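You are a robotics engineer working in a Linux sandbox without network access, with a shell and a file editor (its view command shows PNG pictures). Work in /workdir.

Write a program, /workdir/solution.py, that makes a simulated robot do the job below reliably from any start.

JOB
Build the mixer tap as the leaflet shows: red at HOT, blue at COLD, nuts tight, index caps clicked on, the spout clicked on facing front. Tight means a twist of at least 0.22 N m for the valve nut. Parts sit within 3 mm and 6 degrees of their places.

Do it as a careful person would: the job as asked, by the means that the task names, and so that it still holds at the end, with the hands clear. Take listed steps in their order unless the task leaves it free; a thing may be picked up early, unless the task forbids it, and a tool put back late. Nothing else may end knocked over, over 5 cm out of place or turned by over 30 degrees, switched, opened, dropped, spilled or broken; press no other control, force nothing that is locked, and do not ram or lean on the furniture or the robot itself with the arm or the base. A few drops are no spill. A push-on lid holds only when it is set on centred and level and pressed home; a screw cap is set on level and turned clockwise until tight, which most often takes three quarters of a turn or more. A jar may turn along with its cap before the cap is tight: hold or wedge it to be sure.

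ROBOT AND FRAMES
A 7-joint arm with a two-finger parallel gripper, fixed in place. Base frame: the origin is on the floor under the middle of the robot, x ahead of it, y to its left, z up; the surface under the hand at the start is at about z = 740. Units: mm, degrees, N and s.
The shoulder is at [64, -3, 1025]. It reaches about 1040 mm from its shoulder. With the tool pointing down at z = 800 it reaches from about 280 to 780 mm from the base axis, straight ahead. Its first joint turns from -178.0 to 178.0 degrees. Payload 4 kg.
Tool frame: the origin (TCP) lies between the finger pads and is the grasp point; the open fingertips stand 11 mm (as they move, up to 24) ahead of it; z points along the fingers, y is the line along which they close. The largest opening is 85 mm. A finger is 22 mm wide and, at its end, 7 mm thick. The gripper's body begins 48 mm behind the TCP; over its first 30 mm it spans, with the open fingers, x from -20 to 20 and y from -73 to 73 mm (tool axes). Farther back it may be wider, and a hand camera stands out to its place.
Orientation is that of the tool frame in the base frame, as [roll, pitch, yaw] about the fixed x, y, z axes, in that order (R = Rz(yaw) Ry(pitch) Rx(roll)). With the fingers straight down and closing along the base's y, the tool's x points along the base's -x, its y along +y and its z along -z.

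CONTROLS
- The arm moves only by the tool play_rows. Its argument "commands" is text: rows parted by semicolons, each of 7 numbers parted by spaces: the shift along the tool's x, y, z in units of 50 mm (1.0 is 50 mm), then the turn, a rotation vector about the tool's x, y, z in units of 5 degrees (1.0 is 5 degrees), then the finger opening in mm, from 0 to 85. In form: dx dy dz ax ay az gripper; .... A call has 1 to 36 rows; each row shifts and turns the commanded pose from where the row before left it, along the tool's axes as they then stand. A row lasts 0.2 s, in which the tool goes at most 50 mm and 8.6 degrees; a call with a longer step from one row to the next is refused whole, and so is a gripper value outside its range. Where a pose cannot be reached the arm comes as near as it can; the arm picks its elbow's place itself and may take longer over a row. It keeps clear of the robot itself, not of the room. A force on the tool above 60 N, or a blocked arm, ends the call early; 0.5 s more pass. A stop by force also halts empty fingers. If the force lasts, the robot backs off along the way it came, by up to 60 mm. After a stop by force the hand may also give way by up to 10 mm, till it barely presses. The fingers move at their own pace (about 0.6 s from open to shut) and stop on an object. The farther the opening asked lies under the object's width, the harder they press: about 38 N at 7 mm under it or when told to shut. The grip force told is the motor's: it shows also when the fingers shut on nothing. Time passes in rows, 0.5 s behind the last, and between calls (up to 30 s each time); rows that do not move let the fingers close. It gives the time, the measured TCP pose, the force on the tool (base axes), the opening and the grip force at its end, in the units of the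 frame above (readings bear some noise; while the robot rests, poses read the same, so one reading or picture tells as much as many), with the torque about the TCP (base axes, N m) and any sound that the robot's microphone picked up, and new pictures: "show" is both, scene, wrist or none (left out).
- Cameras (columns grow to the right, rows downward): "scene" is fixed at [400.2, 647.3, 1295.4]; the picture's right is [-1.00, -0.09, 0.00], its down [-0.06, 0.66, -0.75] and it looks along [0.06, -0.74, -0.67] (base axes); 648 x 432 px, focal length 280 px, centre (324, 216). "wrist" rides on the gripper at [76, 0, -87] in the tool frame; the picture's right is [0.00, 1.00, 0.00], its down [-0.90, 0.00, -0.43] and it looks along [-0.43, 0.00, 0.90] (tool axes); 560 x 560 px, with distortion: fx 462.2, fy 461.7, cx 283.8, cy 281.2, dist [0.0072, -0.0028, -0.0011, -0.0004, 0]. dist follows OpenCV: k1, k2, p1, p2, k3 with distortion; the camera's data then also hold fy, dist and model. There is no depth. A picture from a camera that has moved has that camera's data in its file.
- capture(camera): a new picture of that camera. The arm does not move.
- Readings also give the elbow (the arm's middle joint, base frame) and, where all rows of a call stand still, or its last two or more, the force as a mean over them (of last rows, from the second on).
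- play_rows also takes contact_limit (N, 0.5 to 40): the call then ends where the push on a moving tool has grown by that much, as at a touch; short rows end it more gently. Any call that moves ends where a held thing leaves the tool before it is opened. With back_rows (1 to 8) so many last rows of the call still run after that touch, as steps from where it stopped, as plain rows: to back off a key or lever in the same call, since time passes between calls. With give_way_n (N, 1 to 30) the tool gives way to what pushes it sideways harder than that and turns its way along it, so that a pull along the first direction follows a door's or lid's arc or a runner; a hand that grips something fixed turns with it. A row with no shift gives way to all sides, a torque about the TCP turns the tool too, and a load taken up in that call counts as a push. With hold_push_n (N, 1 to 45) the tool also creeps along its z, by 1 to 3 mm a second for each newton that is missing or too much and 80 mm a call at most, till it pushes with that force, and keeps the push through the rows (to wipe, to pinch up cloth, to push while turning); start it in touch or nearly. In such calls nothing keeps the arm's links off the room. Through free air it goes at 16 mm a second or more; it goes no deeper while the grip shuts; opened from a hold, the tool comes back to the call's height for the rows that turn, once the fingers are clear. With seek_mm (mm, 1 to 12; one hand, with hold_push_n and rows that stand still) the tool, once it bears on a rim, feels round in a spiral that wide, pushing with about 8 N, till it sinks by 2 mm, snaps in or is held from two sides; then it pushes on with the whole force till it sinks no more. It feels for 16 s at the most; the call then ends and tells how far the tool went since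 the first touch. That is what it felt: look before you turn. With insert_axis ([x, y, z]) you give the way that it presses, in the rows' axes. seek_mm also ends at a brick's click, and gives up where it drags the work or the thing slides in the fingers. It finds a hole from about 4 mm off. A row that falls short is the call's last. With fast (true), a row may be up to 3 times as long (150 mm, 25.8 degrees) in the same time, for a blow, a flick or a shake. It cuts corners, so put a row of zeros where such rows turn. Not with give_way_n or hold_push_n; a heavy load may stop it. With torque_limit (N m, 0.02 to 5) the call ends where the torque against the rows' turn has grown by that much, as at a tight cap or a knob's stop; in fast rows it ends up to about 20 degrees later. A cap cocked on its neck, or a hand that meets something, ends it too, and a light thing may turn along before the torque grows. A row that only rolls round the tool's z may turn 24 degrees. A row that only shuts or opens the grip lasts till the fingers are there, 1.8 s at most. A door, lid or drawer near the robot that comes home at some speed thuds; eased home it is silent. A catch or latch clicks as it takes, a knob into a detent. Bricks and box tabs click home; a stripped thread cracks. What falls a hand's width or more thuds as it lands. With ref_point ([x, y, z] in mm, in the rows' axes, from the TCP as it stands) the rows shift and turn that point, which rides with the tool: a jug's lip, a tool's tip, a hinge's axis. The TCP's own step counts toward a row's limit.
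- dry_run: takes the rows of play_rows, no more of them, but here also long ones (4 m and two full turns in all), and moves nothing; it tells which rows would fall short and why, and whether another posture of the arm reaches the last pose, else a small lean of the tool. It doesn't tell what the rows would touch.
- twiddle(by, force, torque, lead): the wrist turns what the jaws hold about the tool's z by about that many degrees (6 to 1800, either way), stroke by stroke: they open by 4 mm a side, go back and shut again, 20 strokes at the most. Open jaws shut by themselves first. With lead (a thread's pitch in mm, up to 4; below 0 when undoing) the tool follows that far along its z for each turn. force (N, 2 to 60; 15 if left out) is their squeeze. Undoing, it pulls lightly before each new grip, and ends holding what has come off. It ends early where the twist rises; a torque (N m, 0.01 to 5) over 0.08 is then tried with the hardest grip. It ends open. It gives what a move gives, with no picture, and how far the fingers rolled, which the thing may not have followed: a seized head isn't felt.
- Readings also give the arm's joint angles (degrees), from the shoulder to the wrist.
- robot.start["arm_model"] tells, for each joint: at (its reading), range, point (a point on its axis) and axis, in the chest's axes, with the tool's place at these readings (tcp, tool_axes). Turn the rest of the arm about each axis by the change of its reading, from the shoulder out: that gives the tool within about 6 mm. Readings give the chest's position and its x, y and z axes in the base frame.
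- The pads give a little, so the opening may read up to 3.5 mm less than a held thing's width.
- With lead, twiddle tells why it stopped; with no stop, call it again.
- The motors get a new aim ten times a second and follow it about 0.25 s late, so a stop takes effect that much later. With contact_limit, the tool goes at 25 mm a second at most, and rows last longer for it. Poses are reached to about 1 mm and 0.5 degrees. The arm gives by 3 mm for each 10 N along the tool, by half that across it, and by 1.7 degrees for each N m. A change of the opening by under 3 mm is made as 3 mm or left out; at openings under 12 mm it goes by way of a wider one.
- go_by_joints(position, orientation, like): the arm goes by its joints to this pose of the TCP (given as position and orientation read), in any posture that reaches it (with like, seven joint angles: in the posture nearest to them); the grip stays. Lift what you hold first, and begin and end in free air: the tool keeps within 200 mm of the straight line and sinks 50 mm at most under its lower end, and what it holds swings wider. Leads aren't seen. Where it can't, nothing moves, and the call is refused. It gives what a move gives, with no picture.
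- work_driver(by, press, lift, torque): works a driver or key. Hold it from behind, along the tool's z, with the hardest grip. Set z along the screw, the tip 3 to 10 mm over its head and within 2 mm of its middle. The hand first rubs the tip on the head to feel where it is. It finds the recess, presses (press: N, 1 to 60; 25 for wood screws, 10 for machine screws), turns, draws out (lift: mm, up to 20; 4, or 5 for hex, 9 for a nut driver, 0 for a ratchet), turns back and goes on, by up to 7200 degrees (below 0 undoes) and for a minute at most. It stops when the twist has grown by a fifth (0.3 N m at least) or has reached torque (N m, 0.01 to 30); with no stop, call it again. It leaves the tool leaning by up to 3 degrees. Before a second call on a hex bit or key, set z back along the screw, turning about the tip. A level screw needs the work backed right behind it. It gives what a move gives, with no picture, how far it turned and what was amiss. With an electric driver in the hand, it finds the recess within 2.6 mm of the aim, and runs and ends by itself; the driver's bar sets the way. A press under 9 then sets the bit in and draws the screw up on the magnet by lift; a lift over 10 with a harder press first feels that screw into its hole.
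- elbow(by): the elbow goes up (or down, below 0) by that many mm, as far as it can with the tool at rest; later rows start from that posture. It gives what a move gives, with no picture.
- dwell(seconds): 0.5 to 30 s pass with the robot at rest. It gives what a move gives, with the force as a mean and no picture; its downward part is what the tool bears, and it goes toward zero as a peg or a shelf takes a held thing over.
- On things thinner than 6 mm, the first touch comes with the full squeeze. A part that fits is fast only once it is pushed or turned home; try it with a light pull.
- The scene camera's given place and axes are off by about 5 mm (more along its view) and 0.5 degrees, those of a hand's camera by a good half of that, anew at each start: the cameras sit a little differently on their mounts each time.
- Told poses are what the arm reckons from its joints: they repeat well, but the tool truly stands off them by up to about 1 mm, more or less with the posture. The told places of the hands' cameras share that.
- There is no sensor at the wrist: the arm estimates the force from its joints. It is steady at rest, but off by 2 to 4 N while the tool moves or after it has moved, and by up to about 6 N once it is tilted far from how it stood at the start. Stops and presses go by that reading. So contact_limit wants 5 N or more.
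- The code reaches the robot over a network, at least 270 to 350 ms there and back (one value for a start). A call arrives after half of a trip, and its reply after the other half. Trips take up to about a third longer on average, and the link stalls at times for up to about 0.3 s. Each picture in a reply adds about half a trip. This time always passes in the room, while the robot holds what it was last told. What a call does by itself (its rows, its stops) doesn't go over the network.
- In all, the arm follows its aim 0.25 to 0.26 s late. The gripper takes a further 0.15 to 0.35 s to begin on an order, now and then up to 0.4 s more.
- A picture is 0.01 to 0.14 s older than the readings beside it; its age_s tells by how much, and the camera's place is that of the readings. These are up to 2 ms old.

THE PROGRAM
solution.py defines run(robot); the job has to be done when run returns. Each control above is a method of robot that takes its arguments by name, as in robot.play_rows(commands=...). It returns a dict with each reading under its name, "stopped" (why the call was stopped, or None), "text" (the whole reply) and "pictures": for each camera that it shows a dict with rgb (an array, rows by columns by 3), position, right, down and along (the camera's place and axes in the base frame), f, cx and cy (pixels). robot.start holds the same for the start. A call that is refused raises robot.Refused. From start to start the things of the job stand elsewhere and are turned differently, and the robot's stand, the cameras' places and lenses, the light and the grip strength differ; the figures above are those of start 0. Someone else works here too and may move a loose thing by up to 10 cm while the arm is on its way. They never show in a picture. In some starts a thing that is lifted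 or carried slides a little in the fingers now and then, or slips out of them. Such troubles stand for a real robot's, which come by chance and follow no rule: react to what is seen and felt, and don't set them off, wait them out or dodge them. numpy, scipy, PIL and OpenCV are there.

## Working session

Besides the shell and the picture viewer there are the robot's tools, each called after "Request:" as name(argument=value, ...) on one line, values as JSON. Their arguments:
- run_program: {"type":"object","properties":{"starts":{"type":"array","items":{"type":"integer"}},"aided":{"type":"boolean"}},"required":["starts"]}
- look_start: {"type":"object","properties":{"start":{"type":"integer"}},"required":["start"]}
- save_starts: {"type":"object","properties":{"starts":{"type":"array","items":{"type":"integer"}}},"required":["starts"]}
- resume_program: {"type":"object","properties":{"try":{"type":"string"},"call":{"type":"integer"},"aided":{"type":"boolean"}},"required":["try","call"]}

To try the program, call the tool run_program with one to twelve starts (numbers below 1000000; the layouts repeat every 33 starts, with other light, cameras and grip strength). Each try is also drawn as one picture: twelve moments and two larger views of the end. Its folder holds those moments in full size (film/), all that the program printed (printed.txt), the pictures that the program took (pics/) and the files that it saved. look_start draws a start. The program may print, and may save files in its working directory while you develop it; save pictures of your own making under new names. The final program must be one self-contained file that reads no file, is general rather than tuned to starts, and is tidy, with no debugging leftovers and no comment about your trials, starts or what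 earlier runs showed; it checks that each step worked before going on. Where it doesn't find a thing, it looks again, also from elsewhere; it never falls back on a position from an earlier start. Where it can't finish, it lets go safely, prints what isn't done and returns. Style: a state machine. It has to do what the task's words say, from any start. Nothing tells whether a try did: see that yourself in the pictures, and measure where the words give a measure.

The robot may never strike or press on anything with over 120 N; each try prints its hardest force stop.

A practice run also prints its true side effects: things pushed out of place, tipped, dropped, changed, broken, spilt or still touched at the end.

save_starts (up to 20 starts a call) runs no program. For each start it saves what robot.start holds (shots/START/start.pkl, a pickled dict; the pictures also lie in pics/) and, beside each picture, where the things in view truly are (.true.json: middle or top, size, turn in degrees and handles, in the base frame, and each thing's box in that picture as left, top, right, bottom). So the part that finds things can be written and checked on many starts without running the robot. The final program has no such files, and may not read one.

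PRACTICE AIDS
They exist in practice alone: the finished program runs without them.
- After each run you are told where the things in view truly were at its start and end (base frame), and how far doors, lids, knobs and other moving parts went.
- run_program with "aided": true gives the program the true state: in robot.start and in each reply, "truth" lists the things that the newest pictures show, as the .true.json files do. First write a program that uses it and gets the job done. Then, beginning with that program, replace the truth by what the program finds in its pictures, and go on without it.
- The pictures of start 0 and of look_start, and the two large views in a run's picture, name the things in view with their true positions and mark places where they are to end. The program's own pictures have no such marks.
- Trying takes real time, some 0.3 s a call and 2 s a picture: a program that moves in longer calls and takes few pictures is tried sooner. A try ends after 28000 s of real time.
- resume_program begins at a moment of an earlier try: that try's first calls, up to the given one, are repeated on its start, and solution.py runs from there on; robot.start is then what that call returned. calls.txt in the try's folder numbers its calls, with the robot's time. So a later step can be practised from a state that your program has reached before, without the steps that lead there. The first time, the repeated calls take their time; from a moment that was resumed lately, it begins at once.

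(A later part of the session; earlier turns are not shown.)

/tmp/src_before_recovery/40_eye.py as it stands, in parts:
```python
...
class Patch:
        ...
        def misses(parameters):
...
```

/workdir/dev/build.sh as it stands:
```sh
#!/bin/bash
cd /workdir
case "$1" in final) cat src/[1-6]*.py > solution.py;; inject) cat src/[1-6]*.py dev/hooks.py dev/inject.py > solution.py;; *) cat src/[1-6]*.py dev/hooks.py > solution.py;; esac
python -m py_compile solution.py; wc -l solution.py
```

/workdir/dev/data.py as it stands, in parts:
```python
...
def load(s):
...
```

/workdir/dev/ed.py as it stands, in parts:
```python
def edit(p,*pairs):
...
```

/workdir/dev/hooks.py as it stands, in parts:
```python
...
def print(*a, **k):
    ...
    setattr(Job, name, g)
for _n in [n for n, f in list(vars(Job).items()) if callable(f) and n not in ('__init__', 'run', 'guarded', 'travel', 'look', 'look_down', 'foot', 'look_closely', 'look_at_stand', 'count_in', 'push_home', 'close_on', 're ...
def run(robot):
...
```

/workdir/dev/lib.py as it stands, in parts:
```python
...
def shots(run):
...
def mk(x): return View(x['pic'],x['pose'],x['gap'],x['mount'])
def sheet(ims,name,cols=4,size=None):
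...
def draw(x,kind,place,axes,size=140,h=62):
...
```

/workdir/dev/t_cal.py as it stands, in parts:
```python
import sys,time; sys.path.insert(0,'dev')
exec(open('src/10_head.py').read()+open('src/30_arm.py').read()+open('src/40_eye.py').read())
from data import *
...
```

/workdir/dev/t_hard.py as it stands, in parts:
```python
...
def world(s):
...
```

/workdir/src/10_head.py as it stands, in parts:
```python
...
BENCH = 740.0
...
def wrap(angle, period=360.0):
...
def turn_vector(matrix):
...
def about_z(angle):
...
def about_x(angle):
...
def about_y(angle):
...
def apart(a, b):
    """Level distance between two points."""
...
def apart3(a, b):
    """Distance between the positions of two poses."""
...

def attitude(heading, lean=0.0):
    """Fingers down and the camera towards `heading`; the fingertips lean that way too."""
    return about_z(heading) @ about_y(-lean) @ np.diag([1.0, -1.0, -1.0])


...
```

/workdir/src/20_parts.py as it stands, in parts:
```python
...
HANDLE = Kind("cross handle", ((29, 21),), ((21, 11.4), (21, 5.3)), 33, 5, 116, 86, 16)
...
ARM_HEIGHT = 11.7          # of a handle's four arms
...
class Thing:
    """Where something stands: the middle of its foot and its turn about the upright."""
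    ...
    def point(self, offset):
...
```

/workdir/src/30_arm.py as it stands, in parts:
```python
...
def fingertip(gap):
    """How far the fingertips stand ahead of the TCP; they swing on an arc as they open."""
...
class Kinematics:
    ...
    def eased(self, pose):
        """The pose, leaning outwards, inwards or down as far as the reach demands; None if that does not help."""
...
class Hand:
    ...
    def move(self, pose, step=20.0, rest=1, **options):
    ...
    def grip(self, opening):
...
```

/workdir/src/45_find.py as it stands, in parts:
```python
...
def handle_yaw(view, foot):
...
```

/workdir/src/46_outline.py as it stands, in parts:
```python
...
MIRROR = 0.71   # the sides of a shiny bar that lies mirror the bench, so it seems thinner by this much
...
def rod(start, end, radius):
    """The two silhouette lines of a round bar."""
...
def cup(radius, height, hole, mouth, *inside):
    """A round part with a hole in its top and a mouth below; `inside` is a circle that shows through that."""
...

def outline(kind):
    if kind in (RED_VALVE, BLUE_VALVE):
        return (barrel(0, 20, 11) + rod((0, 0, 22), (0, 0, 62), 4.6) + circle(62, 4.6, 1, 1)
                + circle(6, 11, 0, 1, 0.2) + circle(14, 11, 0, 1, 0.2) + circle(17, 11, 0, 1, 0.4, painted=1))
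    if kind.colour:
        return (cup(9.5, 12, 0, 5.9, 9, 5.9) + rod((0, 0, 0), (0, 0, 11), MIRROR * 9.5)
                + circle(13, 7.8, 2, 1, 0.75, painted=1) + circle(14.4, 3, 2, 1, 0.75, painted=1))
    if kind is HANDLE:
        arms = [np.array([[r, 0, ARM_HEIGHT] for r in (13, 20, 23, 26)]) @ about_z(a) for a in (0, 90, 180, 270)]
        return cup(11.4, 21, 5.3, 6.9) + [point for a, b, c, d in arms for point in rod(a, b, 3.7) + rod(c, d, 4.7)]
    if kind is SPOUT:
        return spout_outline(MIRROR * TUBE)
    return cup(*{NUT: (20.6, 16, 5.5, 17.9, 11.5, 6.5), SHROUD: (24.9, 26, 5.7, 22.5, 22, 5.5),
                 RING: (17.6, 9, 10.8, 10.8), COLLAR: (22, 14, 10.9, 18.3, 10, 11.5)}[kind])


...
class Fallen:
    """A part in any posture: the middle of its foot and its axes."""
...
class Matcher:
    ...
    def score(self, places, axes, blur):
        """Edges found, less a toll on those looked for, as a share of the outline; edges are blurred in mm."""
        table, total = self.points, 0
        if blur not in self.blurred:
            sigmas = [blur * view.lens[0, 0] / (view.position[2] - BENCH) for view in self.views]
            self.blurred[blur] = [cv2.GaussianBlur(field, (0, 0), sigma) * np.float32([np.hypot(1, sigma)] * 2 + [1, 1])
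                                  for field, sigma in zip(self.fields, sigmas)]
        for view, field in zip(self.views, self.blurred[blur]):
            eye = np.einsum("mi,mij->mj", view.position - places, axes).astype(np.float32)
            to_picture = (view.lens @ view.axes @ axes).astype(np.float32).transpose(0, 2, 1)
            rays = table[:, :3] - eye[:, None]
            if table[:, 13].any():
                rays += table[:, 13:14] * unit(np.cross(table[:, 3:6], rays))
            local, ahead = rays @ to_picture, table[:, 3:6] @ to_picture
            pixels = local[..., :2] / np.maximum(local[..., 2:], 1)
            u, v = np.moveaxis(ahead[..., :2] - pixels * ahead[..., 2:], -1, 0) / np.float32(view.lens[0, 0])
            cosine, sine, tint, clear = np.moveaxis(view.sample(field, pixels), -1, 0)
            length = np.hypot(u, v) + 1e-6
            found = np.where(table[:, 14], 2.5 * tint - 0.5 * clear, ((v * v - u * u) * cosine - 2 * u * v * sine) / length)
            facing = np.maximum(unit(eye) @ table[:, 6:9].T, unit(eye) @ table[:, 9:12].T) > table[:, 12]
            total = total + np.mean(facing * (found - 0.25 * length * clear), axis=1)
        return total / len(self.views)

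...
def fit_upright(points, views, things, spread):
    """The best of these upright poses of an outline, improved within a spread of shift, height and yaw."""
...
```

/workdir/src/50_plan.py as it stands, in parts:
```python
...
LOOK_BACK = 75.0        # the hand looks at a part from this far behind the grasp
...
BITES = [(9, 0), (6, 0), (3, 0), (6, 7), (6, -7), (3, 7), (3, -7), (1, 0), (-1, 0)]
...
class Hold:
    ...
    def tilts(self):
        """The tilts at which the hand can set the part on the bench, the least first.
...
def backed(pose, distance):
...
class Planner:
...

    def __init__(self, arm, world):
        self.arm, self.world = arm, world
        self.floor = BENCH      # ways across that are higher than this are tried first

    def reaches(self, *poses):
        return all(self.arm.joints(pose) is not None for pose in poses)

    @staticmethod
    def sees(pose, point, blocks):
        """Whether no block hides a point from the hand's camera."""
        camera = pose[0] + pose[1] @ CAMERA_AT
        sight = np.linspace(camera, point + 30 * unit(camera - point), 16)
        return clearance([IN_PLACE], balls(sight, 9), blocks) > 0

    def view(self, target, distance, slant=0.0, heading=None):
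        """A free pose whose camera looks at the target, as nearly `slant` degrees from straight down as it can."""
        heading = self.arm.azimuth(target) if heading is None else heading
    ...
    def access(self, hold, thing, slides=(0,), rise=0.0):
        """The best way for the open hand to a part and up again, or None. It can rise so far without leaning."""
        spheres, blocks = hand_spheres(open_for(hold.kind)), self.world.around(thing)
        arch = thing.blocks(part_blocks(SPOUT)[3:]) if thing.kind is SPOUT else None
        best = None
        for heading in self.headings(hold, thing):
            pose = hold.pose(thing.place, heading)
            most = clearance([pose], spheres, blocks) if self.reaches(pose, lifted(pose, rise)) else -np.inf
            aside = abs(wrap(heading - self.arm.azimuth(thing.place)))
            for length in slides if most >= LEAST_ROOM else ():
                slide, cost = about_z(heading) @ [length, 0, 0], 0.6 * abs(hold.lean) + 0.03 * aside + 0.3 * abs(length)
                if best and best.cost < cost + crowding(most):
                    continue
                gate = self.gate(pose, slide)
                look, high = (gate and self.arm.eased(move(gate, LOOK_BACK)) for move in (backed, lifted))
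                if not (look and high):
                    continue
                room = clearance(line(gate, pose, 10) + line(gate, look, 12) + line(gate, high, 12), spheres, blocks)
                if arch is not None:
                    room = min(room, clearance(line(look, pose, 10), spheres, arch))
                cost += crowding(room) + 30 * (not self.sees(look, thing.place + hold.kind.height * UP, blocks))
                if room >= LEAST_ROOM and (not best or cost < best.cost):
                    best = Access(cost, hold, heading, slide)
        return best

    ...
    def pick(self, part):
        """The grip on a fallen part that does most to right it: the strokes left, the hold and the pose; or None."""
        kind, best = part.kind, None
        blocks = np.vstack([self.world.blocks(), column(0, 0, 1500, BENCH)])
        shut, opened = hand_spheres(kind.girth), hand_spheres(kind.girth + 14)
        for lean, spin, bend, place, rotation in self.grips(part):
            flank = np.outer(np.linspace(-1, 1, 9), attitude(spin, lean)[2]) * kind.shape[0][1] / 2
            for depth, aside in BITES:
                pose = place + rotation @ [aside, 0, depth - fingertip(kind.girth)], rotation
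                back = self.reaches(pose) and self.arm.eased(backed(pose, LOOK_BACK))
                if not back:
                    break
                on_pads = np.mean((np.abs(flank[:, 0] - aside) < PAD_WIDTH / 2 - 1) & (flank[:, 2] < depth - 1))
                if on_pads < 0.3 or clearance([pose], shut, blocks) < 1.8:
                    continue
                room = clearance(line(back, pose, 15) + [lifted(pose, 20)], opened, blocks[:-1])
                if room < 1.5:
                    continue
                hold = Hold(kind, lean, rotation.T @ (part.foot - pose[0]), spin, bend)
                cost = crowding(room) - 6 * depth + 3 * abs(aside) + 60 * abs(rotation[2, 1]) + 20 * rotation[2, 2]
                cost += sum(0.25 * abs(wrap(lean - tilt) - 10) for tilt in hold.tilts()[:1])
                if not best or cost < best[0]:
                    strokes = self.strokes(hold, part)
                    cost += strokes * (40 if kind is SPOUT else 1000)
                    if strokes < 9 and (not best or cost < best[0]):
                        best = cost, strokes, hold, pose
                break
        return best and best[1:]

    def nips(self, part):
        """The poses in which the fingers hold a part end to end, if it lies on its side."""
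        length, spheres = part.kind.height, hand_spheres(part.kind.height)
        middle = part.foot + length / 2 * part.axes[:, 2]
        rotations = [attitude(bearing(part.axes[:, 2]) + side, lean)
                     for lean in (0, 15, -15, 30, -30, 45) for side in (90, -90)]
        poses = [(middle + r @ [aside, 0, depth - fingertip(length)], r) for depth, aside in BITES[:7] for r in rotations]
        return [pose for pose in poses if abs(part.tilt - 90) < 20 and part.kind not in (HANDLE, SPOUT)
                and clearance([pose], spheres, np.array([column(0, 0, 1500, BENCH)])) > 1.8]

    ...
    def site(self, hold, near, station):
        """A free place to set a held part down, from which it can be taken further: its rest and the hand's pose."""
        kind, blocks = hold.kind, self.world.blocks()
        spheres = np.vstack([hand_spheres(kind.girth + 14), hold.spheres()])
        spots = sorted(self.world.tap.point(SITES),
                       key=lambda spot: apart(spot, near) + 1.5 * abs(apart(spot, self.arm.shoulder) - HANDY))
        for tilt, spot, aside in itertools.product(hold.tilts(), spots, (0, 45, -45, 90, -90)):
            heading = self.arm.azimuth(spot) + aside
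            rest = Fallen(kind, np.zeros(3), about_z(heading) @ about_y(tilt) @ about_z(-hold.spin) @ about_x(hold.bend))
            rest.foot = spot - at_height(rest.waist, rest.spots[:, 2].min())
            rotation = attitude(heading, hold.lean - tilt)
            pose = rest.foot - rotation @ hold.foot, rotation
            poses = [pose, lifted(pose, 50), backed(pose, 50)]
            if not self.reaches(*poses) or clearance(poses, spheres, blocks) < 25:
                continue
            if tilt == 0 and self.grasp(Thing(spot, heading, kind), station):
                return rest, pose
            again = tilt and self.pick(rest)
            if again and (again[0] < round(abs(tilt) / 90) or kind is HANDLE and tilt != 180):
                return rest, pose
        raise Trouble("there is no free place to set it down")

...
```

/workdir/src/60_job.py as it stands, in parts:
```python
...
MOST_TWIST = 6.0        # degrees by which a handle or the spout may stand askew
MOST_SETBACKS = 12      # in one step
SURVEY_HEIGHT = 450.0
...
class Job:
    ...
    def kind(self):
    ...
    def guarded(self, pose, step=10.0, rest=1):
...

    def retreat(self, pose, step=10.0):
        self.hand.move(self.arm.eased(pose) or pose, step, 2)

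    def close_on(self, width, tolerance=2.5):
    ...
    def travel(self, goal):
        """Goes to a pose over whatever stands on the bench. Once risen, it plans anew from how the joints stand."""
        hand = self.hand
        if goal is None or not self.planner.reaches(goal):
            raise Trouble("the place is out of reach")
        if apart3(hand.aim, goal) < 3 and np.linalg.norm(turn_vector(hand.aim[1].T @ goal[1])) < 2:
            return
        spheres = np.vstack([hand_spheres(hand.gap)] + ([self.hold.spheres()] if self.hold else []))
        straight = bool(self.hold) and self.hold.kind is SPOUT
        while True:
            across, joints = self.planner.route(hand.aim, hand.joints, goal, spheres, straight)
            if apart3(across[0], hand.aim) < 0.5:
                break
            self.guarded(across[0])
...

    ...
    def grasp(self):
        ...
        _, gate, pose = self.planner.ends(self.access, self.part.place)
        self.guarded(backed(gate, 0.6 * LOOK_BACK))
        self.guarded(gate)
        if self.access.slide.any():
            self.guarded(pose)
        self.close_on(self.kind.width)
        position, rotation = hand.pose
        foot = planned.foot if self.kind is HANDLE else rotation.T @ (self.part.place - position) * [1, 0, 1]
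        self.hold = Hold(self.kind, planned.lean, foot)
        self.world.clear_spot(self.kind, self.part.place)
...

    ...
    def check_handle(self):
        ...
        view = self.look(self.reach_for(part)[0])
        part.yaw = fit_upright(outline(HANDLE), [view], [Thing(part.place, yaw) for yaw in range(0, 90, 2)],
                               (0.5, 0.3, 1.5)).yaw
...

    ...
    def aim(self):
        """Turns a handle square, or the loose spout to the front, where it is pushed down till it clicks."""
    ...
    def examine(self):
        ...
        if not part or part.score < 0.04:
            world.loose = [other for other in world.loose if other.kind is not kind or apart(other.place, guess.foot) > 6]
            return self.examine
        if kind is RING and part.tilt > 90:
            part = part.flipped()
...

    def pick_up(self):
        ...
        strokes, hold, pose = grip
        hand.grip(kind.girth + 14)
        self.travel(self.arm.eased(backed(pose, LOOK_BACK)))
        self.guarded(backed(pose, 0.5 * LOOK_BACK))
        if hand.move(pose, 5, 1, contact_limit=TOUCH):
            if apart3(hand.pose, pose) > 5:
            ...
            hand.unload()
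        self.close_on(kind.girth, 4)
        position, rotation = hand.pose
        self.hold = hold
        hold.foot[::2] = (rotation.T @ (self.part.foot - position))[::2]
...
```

```bash
cd /workdir && n=$(grep -n "^ADVANCE spout middle" runs/032_start128/log.txt | head -1 | cut -d: -f1); tail -n +$n runs/032_start128/log.txt | grep -vE "capture" | cut -c1-250 | head -70; python /tmp/a.py 2>/dev/null | head -0
```

```text
ADVANCE spout middle
   twist -0.1
CHECK_HANDLE cross handle hot
   #1577 play t4014  aim [450.8, -35.8, 1075.4] at [450.9, -35.9, 1075.6] [179.8, -55.3, 50.0] F [-0.1, 0.1, -2.1] T [0.26, 0.05, 0.05] g 47.2 q3 4 
   #1578 go_b t4020  aim [599.2, 158.6, 1050.0] at [599.8, 158.5, 1050.1] [-180.0, 0.0, 44.2] F [0.3, 0.8, -2.5] T [0.05, -0.15, -0.12] g 47.2 q3 1 
   #1579 play t4026 {'contact_limit': 14.0} aim [599.2, 158.6, 1050.0] at [599.5, 158.6, 929.1] [-180.0, 0.0, 44.2] F [0.0, 0.5, 0.2] T [0.12, -0.02, 0.09] g 47.2 q3 0 
ADVANCE cross handle hot
   twist 2.4
CHECK_HANDLE cross handle cold
   #1581 play t4027  aim [599.2, 158.6, 928.8] at [599.5, 158.6, 929.2] [-180.0, 0.0, 44.2] F [-0.1, 0.5, 0.2] T [0.12, -0.03, 0.09] g 47.2 q3 0 
   #1582 play t4032 {'contact_limit': 14.0} aim [599.2, 158.6, 928.8] at [599.0, 158.4, 1005.2] [-180.0, 0.0, 44.2] F [1.9, -0.7, -0.3] T [0.28, 0.32, -0.13] g 47.2 q3 -0 
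   #1583 go_b t4036  aim [599.0, -21.4, 1005.0] at [599.4, -21.7, 1004.9] [-179.9, 0.1, -45.2] F [0.6, 0.2, -1.7] T [0.24, 0.0, 0.0] g 47.2 q3 0 
   #1584 play t4040 {'contact_limit': 14.0} aim [599.0, -21.4, 1005.0] at [599.3, -21.3, 929.0] [-179.9, 0.2, -45.1] F [0.0, 0.1, -0.4] T [0.17, 0.02, 0.04] g 47.2 q3 1 
AIM cross handle cold
   twist 6.6
   #1586 play t4042  aim [599.0, -21.4, 928.8] at [599.4, -21.3, 929.2] [-179.9, 0.1, -45.1] F [0.0, 0.1, -0.4] T [0.16, 0.02, 0.05] g 47.2 q3 1 
   #1587 go_b t4044  aim [599.0, -21.4, 928.8] at [599.4, -21.3, 929.4] [-179.9, 0.1, -38.6] F [-0.4, 2.1, -0.5] T [-0.04, -0.15, -0.02] g 47.2 q3 -1 
   #1588 play t4048 {'contact_limit': 14.0} aim [599.0, -21.4, 928.8] at [599.0, -21.4, 853.8] [-179.9, 0.2, -38.7] F [-0.1, -0.3, -1.1] T [0.23, 0.05, -0.09] g 47.2 q3 -1 
   #1589 play t4049  aim [599.0, -21.4, 853.8] at [599.0, -21.1, 853.8] [-179.9, 0.1, -38.7] F [-0.7, -0.8, -1.0] T [0.31, -0.12, -0.05] g 32.8 q3 -1 
   #1590 play t4051 {'torque_limit': 1.0} aim [599.0, -21.4, 853.8] at [599.3, -21.2, 853.8] [-179.8, 0.1, -44.9] F [-0.4, 0.7, -0.7] T [0.21, -0.04, -0.08] g 32.8 q3 1 
   #1591 play t4052  aim [599.0, -21.4, 853.8] at [599.3, -21.2, 853.8] [-179.8, 0.1, -44.8] F [-0.5, 0.8, -0.8] T [0.2, -0.05, -0.08] g 32.8 q3 1 
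   #1592 play t4054  aim [599.0, -21.4, 853.8] at [599.3, -21.2, 853.8] [-179.8, 0.1, -44.8] F [-0.6, 0.7, -0.8] T [0.2, -0.04, -0.07] g 47.2 q3 1 
   #1593 play t4057  aim [599.0, -21.4, 853.8] at [599.5, -21.6, 929.3] [-179.8, 0.1, -44.8] F [1.1, -0.7, -1.6] T [0.41, 0.2, -0.1] g 47.2 q3 1 
CHECK_HANDLE cross handle cold
   #1594 play t4058  aim [599.0, -21.4, 928.8] at [599.4, -21.6, 929.1] [-179.8, 0.1, -44.8] F [1.1, -0.8, -1.6] T [0.42, 0.19, -0.1] g 47.2 q3 1 
SETBACK cross handle cold it stands +7 degrees askew
COUNT_SETBACK cross handle cold it stands +7 degrees askew
WITHDRAW cross handle cold
   #1596 play t4060  aim [599.0, -21.4, 928.8] at [599.4, -21.5, 929.1] [-179.8, 0.1, -44.8] F [1.1, -0.7, -1.5] T [0.42, 0.18, -0.1] g 47.2 q3 1 
   #1597 play t4062  aim [599.0, -21.4, 928.8] at [599.3, -21.5, 979.0] [-179.8, 0.1, -44.8] F [0.3, -0.5, -0.5] T [0.31, 0.13, -0.07] g 47.2 q3 2 
CHECK_HANDLE cross handle cold
   #1598 play t4064  aim [599.0, -21.4, 978.8] at [599.3, -21.5, 978.9] [-179.8, 0.1, -44.8] F [0.3, -0.4, -0.5] T [0.3, 0.13, -0.07] g 46.8 q3 2 
   #1599 go_b t4065  aim [599.0, -21.4, 928.8] at [599.2, -21.3, 928.9] [-180.0, 0.3, -38.1] F [-1.4, -0.6, -1.2] T [0.36, -0.31, -0.12] g 46.8 q3 0 
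AIM cross handle cold
   twist -8.9
   #1601 play t4067  aim [599.0, -21.4, 928.8] at [599.2, -21.3, 928.8] [-180.0, 0.2, -38.2] F [-1.2, -0.2, -1.5] T [0.37, -0.32, -0.11] g 46.8 q3 0 
   #1602 go_b t4069  aim [599.0, -21.4, 928.8] at [598.8, -21.1, 928.6] [-179.9, 0.1, -54.1] F [0.3, 1.6, -1.3] T [0.1, -0.08, -0.03] g 46.8 q3 1 
   #1603 play t4073 {'contact_limit': 14.0} aim [599.0, -21.4, 928.8] at [599.3, -21.1, 854.0] [180.0, 0.2, -54.1] F [-0.8, -0.1, -1.9] T [0.25, -0.12, -0.06] g 46.8 q3 1 
   #1604 play t4075  aim [599.0, -21.4, 853.8] at [599.3, -21.0, 854.4] [180.0, 0.1, -54.1] F [-0.8, 0.3, 0.6] T [0.24, -0.1, -0.08] g 32.8 q3 2 
   #1605 play t4077 {'torque_limit': 1.0} aim [599.0, -21.4, 853.8] at [598.8, -21.0, 854.4] [180.0, 0.2, -45.1] F [-0.8, 0.1, 1.3] T [0.3, -0.28, 0.05] g 32.8 q3 -1 
   #1606 play t4078  aim [599.0, -21.4, 853.8] at [598.8, -21.0, 854.4] [180.0, 0.2, -45.1] F [-0.3, -0.1, -1.0] T [0.31, -0.3, 0.08] g 32.8 q3 -1 
   #1607 play t4080  aim [599.0, -21.4, 854.4] at [598.9, -21.2, 854.3] [180.0, 0.2, -45.1] F [-0.8, -0.1, -1.6] T [0.29, -0.31, 0.08] g 47.2 q3 -1 
   #1608 play t4082  aim [599.0, -21.4, 854.4] at [599.2, -21.6, 929.5] [180.0, 0.1, -45.1] F [-0.2, 0.9, -1.6] T [0.09, -0.11, -0.01] g 47.2 q3 -0 
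CHECK_HANDLE cross handle cold
   #1609 play t4084  aim [599.0, -21.4, 929.4] at [599.1, -21.6, 929.3] [180.0, 0.2, -45.1] F [-0.1, 0.8, -1.6] T [0.1, -0.09, -0.01] g 47.2 q3 -0 
ADVANCE cross handle cold
   twist -0.0
FINISH 
   #1611 play t4087 {'contact_limit': 14.0} aim [599.0, -21.4, 929.4] at [599.0, -21.8, 974.8] [180.0, 0.1, -45.1] F [0.2, 1.3, -0.9] T [0.04, -0.04, 0.04] g 47.2 q3 -0 
   #1612 go_b t4091  aim [482.1, 53.7, 1058.8] at [481.7, 53.6, 1058.9] [-179.9, -40.4, 7.4] F [1.2, 1.3, -1.6] T [0.2, -0.16, 0.01] g 47.2 q3 -1 
```

```bash
cd /workdir && export OMP_NUM_THREADS=1 OPENBLAS_NUM_THREADS=1 && cat > dev/t19.py <<'E'
exec(open('/workdir/dev/lib.py').read())
import os
C=[]
for d in sorted(glob.glob('/workdir/runs/029*')+glob.glob('/workdir/runs/03[0-9]*')):
    if not os.path.exists(d+'/shots.pkl'): continue
    for x in pickle.load(open(d+'/shots.pkl','rb')):
        if x['state']=='check_handle' and x['truth']:
            tap=Thing(*x['tap']); place=min((tap.point([0,y,86]) for y in (90,-90)),key=lambda p:apart(p,x['pose'][0]))
            T=[t for t in x['truth'] if t['name']=='cross handle' and apart(t['centre'],place)<5]
            if T: x['true']=T[0]['yaw']; x['place']=place; x['run']=d[-12:]; x['capped']=any('cap' in t['name'] and apart(t['centre'],place)<5 for t in x['truth']); x['truth']=None; C.append(x)
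pickle.dump(C,open('/workdir/dev/handles.pkl','wb')); print(len(C))
E
python dev/t19.py; cat > dev/t20.py <<'E'
exec(open('/workdir/dev/lib.py').read())
C=pickle.load(open('/workdir/dev/handles.pkl','rb')); ims=[]; E=[]
O=np.array(outline(HANDLE)); arms=O[np.hypot(O[:,0],O[:,1])>12.5]
for x in C:
    x['pic']['rgb']=cv2.imdecode(x['pic']['rgb'],1); v=mk(x); p=x['place']
    th=[Thing(p,y) for y in range(0,90,2)]
    a=fit_upright(outline(HANDLE),[v],th,(0.5,0.3,1.5)); b=fit_upright(arms,[v],th,(0.2,0.1,1.5)); c=handle_yaw(v,p)
    e=[wrap(y-x['true'],90) for y in (a.yaw,b.yaw,c)]; E.append(e+[x['capped']])
    if max(map(abs,e))>2.2: print(x['run'],x['n'],x['capped'],np.round(e,1),round(a.score,2),round(b.score,2))
    if abs(e[0])>2.2: ims.append(draw(x,HANDLE,a.place,about_z(a.yaw),300,125))
E=np.array(E)
for k in (0,1): print(k,(E[:,3]==k).sum(),np.sqrt((E[E[:,3]==k][:,:3]**2).mean(0)),np.abs(E[E[:,3]==k][:,:3]).max(0))
sheet(ims[:8],'h1')
E
python dev/t20.py
```

```text
52
030_start123 452 False [-0.8 -0.8 -2.7] 0.11 0.38
030_start125 541 False [0.9 1.  3. ] 0.1 0.39
032_start126 932 True [-6.   0.2  0.2] -0.02 0.3
032_start128 1580 True [ 2.3 -0.5 -1.3] -0.02 0.37
032_start128 1595 True [6.5 0.1 0.8] -0.04 0.36
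032_start128 1600 True [-8.6 -2.4  0.8] -0.02 0.27
032_start129 1218 True [ 2.7 -0.8  0.9] -0.03 0.35
032_start129 1223 True [ 2.7  0.5 -2.7] -0.04 0.24
032_start145 841 False [0.6 1.4 2.3] 0.02 0.3
032_start157 1292 True [-2.9  0.4 -0.3] -0.02 0.29
0 38 [0.44968367 0.55269826 1.55974917] [0.94750188 1.37506705 2.96021068]
1 14 [3.7195313  0.75855359 1.23211337] [8.63197873 2.39340663 2.66616869]
```

```bash
cd /workdir && export OMP_NUM_THREADS=1 OPENBLAS_NUM_THREADS=1 && cat > dev/t20.py <<'E'
exec(open('/workdir/dev/lib.py').read())
C=pickle.load(open('/workdir/dev/handles.pkl','rb')); ims=[]; E=[]
def arms(r1,r2):
    A=[np.array([[r, 0, ARM_HEIGHT] for r in (13, 20, 23, 26)]) @ about_z(a) for a in (0, 90, 180, 270)]
    return [point for a, b, c, d in A for point in rod(a, b, r1) + rod(c, d, r2)]
for x in C:
    x['pic']['rgb']=cv2.imdecode(x['pic']['rgb'],1); v=mk(x); p=x['place']
    th=[Thing(p,y) for y in range(0,90,2)]
    F=[fit_upright(o,[v],th,s) for o,s in ((arms(3.7,4.7),(0.2,0.1,1.5)),(arms(3.7,4.7),(0.5,0.3,1.5)),(arms(3.7,4.7),(0,0,1.5)),(arms(3.7,4.7)+arms(3.7*MIRROR,4.7*MIRROR),(0.3,0.1,1.5)))]
    E.append([wrap(f.yaw-x['true'],90) for f in F])
    if abs(E[-1][0])>1.3: ims.append(draw(x,HANDLE,F[0].place,about_z(F[0].yaw),300,125))
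E=np.array(E); print(np.sqrt((E**2).mean(0)),np.abs(E).max(0))
sheet(ims[:8],'h1')
E
python dev/t20.py
```

```text
[0.61493767 0.48021562 1.29876693 0.72367822] [2.39340663 1.35732281 3.26221335 2.67827616]
```

```bash
cd /workdir && export OMP_NUM_THREADS=1 OPENBLAS_NUM_THREADS=1 && cat > /tmp/e.py <<'E'
exec(open('/workdir/dev/ed.py').read())
edit('src/46_outline.py',
('''def outline(kind):
''','''def arms_outline():
    arms = [np.array([[r, 0, ARM_HEIGHT] for r in (13, 20, 23, 26)]) @ about_z(a) for a in (0, 90, 180, 270)]
    return [point for a, b, c, d in arms for point in rod(a, b, 3.7) + rod(c, d, 4.7)]


def outline(kind):
'''),
('''        arms = [np.array([[r, 0, ARM_HEIGHT] for r in (13, 20, 23, 26)]) @ about_z(a) for a in (0, 90, 180, 270)]
        return cup(11.4, 21, 5.3, 6.9) + [point for a, b, c, d in arms for point in rod(a, b, 3.7) + rod(c, d, 4.7)]
''','''        return cup(11.4, 21, 5.3, 6.9) + arms_outline()
'''),
('''            found = np.where(table[:, 14], 2.5 * tint - 0.5 * clear, ((v * v - u * u) * cosine - 2 * u * v * sine) / length)
''','''            along = ((v * v - u * u) * cosine - 2 * u * v * sine) / length
            found = np.where(table[:, 14], 2.5 * tint - 0.5 * clear, along)
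'''))
edit('src/50_plan.py',
('''        self.floor = BENCH      # ways across that are higher than this are tried first
''','''        self.floor = BENCH      # ways across that are higher than this are tried first
        self.misses = []        # poses in which a grip has failed
'''),
('''    @staticmethod
    def sees(''','''    def doubt(self, pose):
        """The cost of a grip that is like those which failed."""
        return 300 * sum(apart3(pose, miss) < 20 and angle_between(pose, miss) < 20 for miss in self.misses)

    @staticmethod
    def sees('''),
('''                slide, cost = about_z(heading) @ [length, 0, 0], 0.6 * abs(hold.lean) + 0.03 * aside + 0.3 * abs(length)
''','''                slide = about_z(heading) @ [length, 0, 0]
                cost = 0.6 * abs(hold.lean) + 0.03 * aside + 0.3 * abs(length) + self.doubt(pose)
'''),
('''                cost += sum(0.25 * abs(wrap(lean - tilt) - 10) for tilt in hold.tilts()[:1])
''','''                cost += sum(0.25 * abs(wrap(lean - tilt) - 10) for tilt in hold.tilts()[:1]) + self.doubt(pose)
'''),
('''        poses = [(middle + r @ [aside, 0, depth - fingertip(length)], r) for depth, aside in BITES[:7] for r in rotations]
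''','''        poses = [(middle + r @ [aside, 0, depth - fingertip(length)], r)
                 for depth, aside in BITES[:7] for r in rotations]
'''),
('''            rest = Fallen(kind, np.zeros(3), about_z(heading) @ about_y(tilt) @ about_z(-hold.spin) @ about_x(hold.bend))
''','''            axes = about_z(heading) @ about_y(tilt) @ about_z(-hold.spin) @ about_x(hold.bend)
            rest = Fallen(kind, np.zeros(3), axes)
'''))
edit('src/10_head.py',
('''def attitude(heading''','''def angle_between(a, b):
    """Angle between the rotations of two poses."""
    return float(np.linalg.norm(turn_vector(a[1].T @ b[1])))


def attitude(heading'''))
edit('src/60_job.py',
('MOST_SETBACKS = 12 ','MOST_SETBACKS = 20 '),
('fit_upright(outline(HANDLE), [view]','fit_upright(arms_outline(), [view]'),
('''np.linalg.norm(turn_vector(hand.aim[1].T @ goal[1])) < 2:''','''angle_between(hand.aim, goal) < 2:'''),
('''    def retreat(self, pose, step=10.0):
        self.hand.move(self.arm.eased(pose) or pose, step, 2)
''','''    def within_reach(self, pose):
        return self.arm.eased(pose) or pose

    def retreat(self, pose, step=10.0):
        self.hand.move(self.within_reach(pose), step, 2)
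'''),
('''        self.guarded(backed(gate, 0.6 * LOOK_BACK))
''','''        self.planner.misses.append(pose)
        self.guarded(self.within_reach(backed(gate, 0.6 * LOOK_BACK)))
'''),
('''        self.close_on(self.kind.width)
        position, rotation = hand.pose
''','''        self.close_on(self.kind.width)
        self.planner.misses.pop()
        position, rotation = hand.pose
'''),
('''        hand.grip(kind.girth + 14)
        self.travel(self.arm.eased(backed(pose, LOOK_BACK)))
        self.guarded(backed(pose, 0.5 * LOOK_BACK))
''','''        self.planner.misses.append(pose)
        hand.grip(kind.girth + 14)
        self.travel(self.within_reach(backed(pose, LOOK_BACK)))
        self.guarded(self.within_reach(backed(pose, 0.5 * LOOK_BACK)))
'''),
('''        self.close_on(kind.girth, 4)
''','''        self.close_on(kind.girth, 4)
        self.planner.misses.pop()
'''),
('''            world.loose = [other for other in world.loose if other.kind is not kind or apart(other.place, guess.foot) > 6]
''','''            world.loose = [other for other in world.loose
                           if other.kind is not kind or apart(other.place, guess.foot) > 6]
'''))
E
python /tmp/e.py; sed -i "s/'reach_for')/'reach_for', 'within_reach')/" dev/hooks.py; dev/build.sh final; awk 'length>120{print FILENAME": "FNR}' src/*.py; sed -n 1,200p src/40_eye.py
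```

```text
2013 solution.py


# ---------------------------------------------------------------- pictures

EDGE_FLOOR = 0.035      # a change of log brightness per mm below which an edge counts for little


class View:
    """A picture of the hand camera, with the lens's distortion taken out and the fingers masked."""

    def __init__(self, picture, pose, gap, mount):
        self.lens = np.array([[picture["f"], 0, picture["cx"]],
                              [0, picture.get("fy", picture["f"]), picture["cy"]], [0, 0, 1]])
        rgb = np.asarray(picture["rgb"], np.float32)
        self.size = rgb.shape[1::-1]
        maps = cv2.initUndistortRectifyMap(self.lens, np.array(picture.get("dist", [0.0] * 5), float),
                                           None, self.lens, self.size, cv2.CV_32FC1)
        rgb = cv2.remap(rgb, *maps, cv2.INTER_CUBIC, borderMode=cv2.BORDER_REPLICATE)
        self.light = np.log(cv2.GaussianBlur(np.maximum(rgb, 0), (0, 0), 0.7) + 20)
        u, _, v = np.linalg.svd(np.array([picture[k] for k in ("right", "down", "along")], float))
        self.told = np.array(picture["position"], float), u @ v
        self.remount(mount)
        self.clear = np.zeros(rgb.shape[:2], np.uint8)
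        self.clear[3:-3, 3:-3] = 1
        spheres = hand_spheres(gap)
        for side in (-1, 1):
            finger = spheres[(side * spheres[:, 1] > 0) & (spheres[:, 2] > -52)]
            corners = finger[:, None, :3] + finger[:, None, 3:] * np.vstack([np.eye(3), -np.eye(3)])
            self.hide(corners.reshape(-1, 3) @ pose[1].T + pose[0], 27)

    def remount(self, mount):
        """Corrects the told camera pose by a shift and a turn in the camera's own axes."""
        self.position = self.told[0] + mount[:3] @ self.told[1]
        self.axes = turn(mount[3:]) @ self.told[1]

    def project(self, points):
        local = (points - self.position) @ (self.lens @ self.axes).T
        return local[..., :2] / np.maximum(local[..., 2:], 1.0)

    def sample(self, image, pixels):
        """The image's values at the pixels; zero outside the picture."""
        flat = pixels.reshape(-1, 2).astype(np.float32)
        padded = np.resize(flat, (-(-len(flat) // 1024), 1024, 2))
        values = cv2.remap(image, padded, None, cv2.INTER_LINEAR)
        return values.reshape(-1, *image.shape[2:])[:len(flat)].reshape(pixels.shape[:-1] + image.shape[2:])

    def hide(self, points, margin=7):
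        """Masks the outline of a convex body."""
        hull = cv2.convexHull(np.clip(self.project(points), -3000, 3000).round().astype(np.int32))
        cv2.fillConvexPoly(self.clear, hull, 0)
        cv2.polylines(self.clear, [hull], True, 0, margin)

    def middle(self):
        """The point of the bench in the middle of the picture."""
        return self.position + self.axes[2] * (BENCH - self.position[2]) / self.axes[2, 2]

    def level(self, image, centre, half):
        """The image on the level plane through `centre`: a square of 1 mm cells, x along its rows."""
        corner = centre - [half, half, 0] - self.position
        to_picture = self.lens @ self.axes @ np.column_stack([[1, 0, 0], [0, 1, 0], corner])
        return cv2.warpPerspective(image, to_picture, (2 * half + 1,) * 2,
                                   flags=cv2.INTER_LINEAR | cv2.WARP_INVERSE_MAP)


def edge_field(light, clear, floor):
    """Edge directions as cosine and sine of the doubled angle, weighted up to 1 whatever their contrast."""
    dx, dy = (cv2.Sobel(light, cv2.CV_32F, *order, scale=1 / 8) for order in ((1, 0), (0, 1)))
    xx, yy, xy = (cv2.transform(a * b, np.ones((1, 3))) for a, b in ((dx, dx), (dy, dy), (dx, dy)))
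    strongest = cv2.dilate(xx + yy, np.ones((5, 5), np.uint8))
    weight = clear / (np.sqrt((xx + yy) * strongest) + floor ** 2)
    return (xx - yy) * weight, 2 * xy * weight


class Patch:
    """A square of the bench in one view. It scores where level circles lie, whatever their contrast."""

    def __init__(self, view, centre, half):
        self.view, self.centre, self.half = view, at_height(centre, BENCH), int(half)
        pixels_per_mm = view.lens[0, 0] / np.linalg.norm(self.centre - view.position)
        self.light = cv2.GaussianBlur(view.light, (0, 0), max(0.3, 0.45 * (pixels_per_mm - 1)))
        self.levels = {}

    def at(self, offset):
        """Edges, colours and the unmasked cells on a shifted level."""
        key = tuple(np.round(offset, 1))
        if key not in self.levels:
            light = self.view.level(self.light, self.centre + offset, self.half)
            clear = self.view.level(self.view.clear, self.centre + offset, self.half)
            clear = cv2.erode(clear, np.ones((3, 3), np.uint8))
            self.levels[key] = *edge_field(light, clear, EDGE_FLOOR), light, clear
        return self.levels[key]

    @staticmethod
    def ring(inner, outer):
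        """Weights that sum to 1 over a ring, and the angle of each cell."""
        n = int(outer + 2)
        y, x = np.mgrid[-n:n + 1, -n:n + 1]
        weight = np.clip(np.minimum(np.hypot(x, y) - inner, outer - np.hypot(x, y)) + 1, 0, 1)
        return weight / weight.sum(), np.arctan2(y, x)

    @staticmethod
    def match(image, kernel):
        return cv2.filter2D(image.astype(np.float32), -1, kernel, borderType=cv2.BORDER_CONSTANT)

    def rim(self, offset, radius):
        cosine, sine = self.at(offset)[:2]
        weight, angle = self.ring(radius, radius)
        return self.match(cosine, weight * np.cos(2 * angle)) + self.match(sine, weight * np.sin(2 * angle))

    def rims(self, rims, yaw=0.0):
        """Mean score of rims (x, y, height, radius) of a thing that is turned by yaw."""
        scores = [self.rim(about_z(yaw) @ rim[:3], rim[3]) for rim in np.array(rims, float)]
        return np.mean([(score + cv2.dilate(score, np.ones((3, 3), np.uint8))) / 2 for score in scores], axis=0)

    def tint(self, colour, height, inner, outer):
        """The share of a ring that has this colour."""
        light, clear = self.at([0, 0, height])[2:]
        return self.match(tinted(light, colour) * clear, self.ring(inner, outer)[0])

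    def spokes(self, height, inner, outer):
        """How strongly four spokes show; a complex score whose phase is four times their direction."""
        cosine, sine = self.at([0, 0, height])[:2]
        weight, angle = self.ring(inner, outer)
        total = 0
        for part, wave in ((1, np.cos(4 * angle)), (1j, np.sin(4 * angle))):
            total = total - part * (self.match(cosine, weight * wave * np.cos(2 * angle))
                                    + self.match(sine, weight * wave * np.sin(2 * angle)))
        return total

    def peaks(self, score, least):
        """(score, cell, place on the bench) of the local maxima, best first."""
        rows, columns = np.nonzero((score >= least) & (score == cv2.dilate(score, np.ones((15, 15), np.uint8))))
        found = [(float(score[r, c]), (r, c), self.centre + [c - self.half, r - self.half, 0])
                 for r, c in zip(rows, columns)]
        return sorted(found, key=lambda peak: -peak[0])


def tinted(light, colour):
    """How surely each pixel is red or blue, from 0 to 1."""
    red, green, blue = np.moveaxis(light, -1, 0)
    excess = red - 2 * green + blue - 0.15 if colour == "red" else blue - red - 0.1
    if colour == "red":
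        excess = np.minimum(excess, red - green - 0.15)
    return np.clip(excess / 0.15, 0, 1)


def rim_points(rims):
    """Points round rims (x, y, height, radius), and the outward direction at each."""
    points, outward = [], []
    for x, y, height, radius in rims:
        angles = np.linspace(0, 2 * np.pi, int(np.clip(4 * radius, 24, 64)), endpoint=False)
        outward.append(np.column_stack([np.cos(angles), np.sin(angles), 0 * angles]))
        points.append([x, y, height] + radius * outward[-1])
    return np.vstack(points), np.vstack(outward)


def find_edges(view, points, outward, reach):
    """The strongest edge within `reach` mm across a rim at each point: its pixel, normal and weight."""
    pixels = view.project(points)
    tangent = view.project(points + np.cross(UP, outward)) - pixels
    normal = unit(tangent[:, ::-1] * [1, -1])
    scale = view.lens[0, 0] / np.linalg.norm(points.mean(0) - view.position)
    steps = np.arange(-1, 1.01, 1 / 12) * (max(reach * scale, 1.5) + 0.5)
    across = pixels[:, None] + steps[:, None] * normal[:, None]

    def slope(direction):
        ahead, behind = (view.sample(view.light, across + k * direction[:, None]) for k in (0.7, -0.7))
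        return np.sum((ahead - behind) ** 2, axis=-1)

    strength = np.sqrt(np.maximum(slope(normal) - slope(unit(tangent)), 0))
    best = np.clip(strength.argmax(1), 1, len(steps) - 2)
    before, peak, after = (strength[np.arange(len(best)), best + k] for k in (-1, 0, 1))
    shift = steps[best] + (steps[1] - steps[0]) * np.clip(
        (before - after) / np.minimum(2 * (before - 2 * peak + after), -1e-6), -1, 1)
    seen = view.sample(view.clear, across).min(1) * (peak >= np.maximum(before, after))
    return pixels + shift[:, None] * normal, normal, seen * np.clip(peak / 0.15, 0, 1) ** 2


def adjust(views, model, guess, spread, reaches=(3.0, 1.5, 1.0, 0.7)):
    """Fits parameters so that a model's rims lie on the edges in the views.

    model(parameters, view) gives the rims' points and outward directions; `spread` says how far
    each parameter may be off its guess. Returns them and the share of the points that found an edge.
    """
    guess, spread = np.array(guess, float), np.array(spread, float)
    best = guess
    for reach in reaches:
        edges = [find_edges(view, *model(best, view), reach) for view in views]

        def misses(parameters):
            return [np.sum((view.project(model(parameters, view)[0]) - pixels) * normal, axis=1)
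                    for view, (pixels, normal, _) in zip(views, edges)]

        weights = np.concatenate([weight for _, _, weight in edges])
        best = least_squares(lambda x: np.r_[np.concatenate(misses(x)) * weights, 0.3 * (x - guess) / spread],
                             best, loss="cauchy", f_scale=0.4 + 0.3 * reach, x_scale=spread, max_nfev=8).x
    return best, float(np.mean(weights * (np.abs(np.concatenate(misses(best))) < 1.2)))
```

```bash
cd /workdir && sed -i 's/        self.planner.misses.append(pose)$/        self.planner.misses.append(pose)    # till the fingers have it/' src/60_job.py && cat > dev/s2.sh <<'E'
#!/bin/bash
for d in /workdir/runs/$1*; do echo "== $(basename $d)"; grep -hE "^(COUNT_SETBACK|Traceback)|seek_mm|out of reach, a" $d/log.txt | sed 's/COUNT_SETBACK //; s/it cannot be fitted from where it lies, at a tilt of/@/; s/ degrees//; s/it was let go/DROP/; s/it slipped out of the fingers/SLIP/; s/.*seek_mm.: \([0-9]*\).*/SEEK \1/; s/.*out of reach, a.*/SHORT/; s/\(valve\|index\|cross\|bearing\) \(nut\|shroud\|cap\|handle\|ring\)/\2/; s/ middle//' | cut -c1-90 | uniq -c | awk '{if($1==1)$1=""; $1=$1; printf "%s |", $0}'; echo; done
E
chmod +x dev/s2.sh; dev/build.sh inject
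```

```text
2107 solution.py
```

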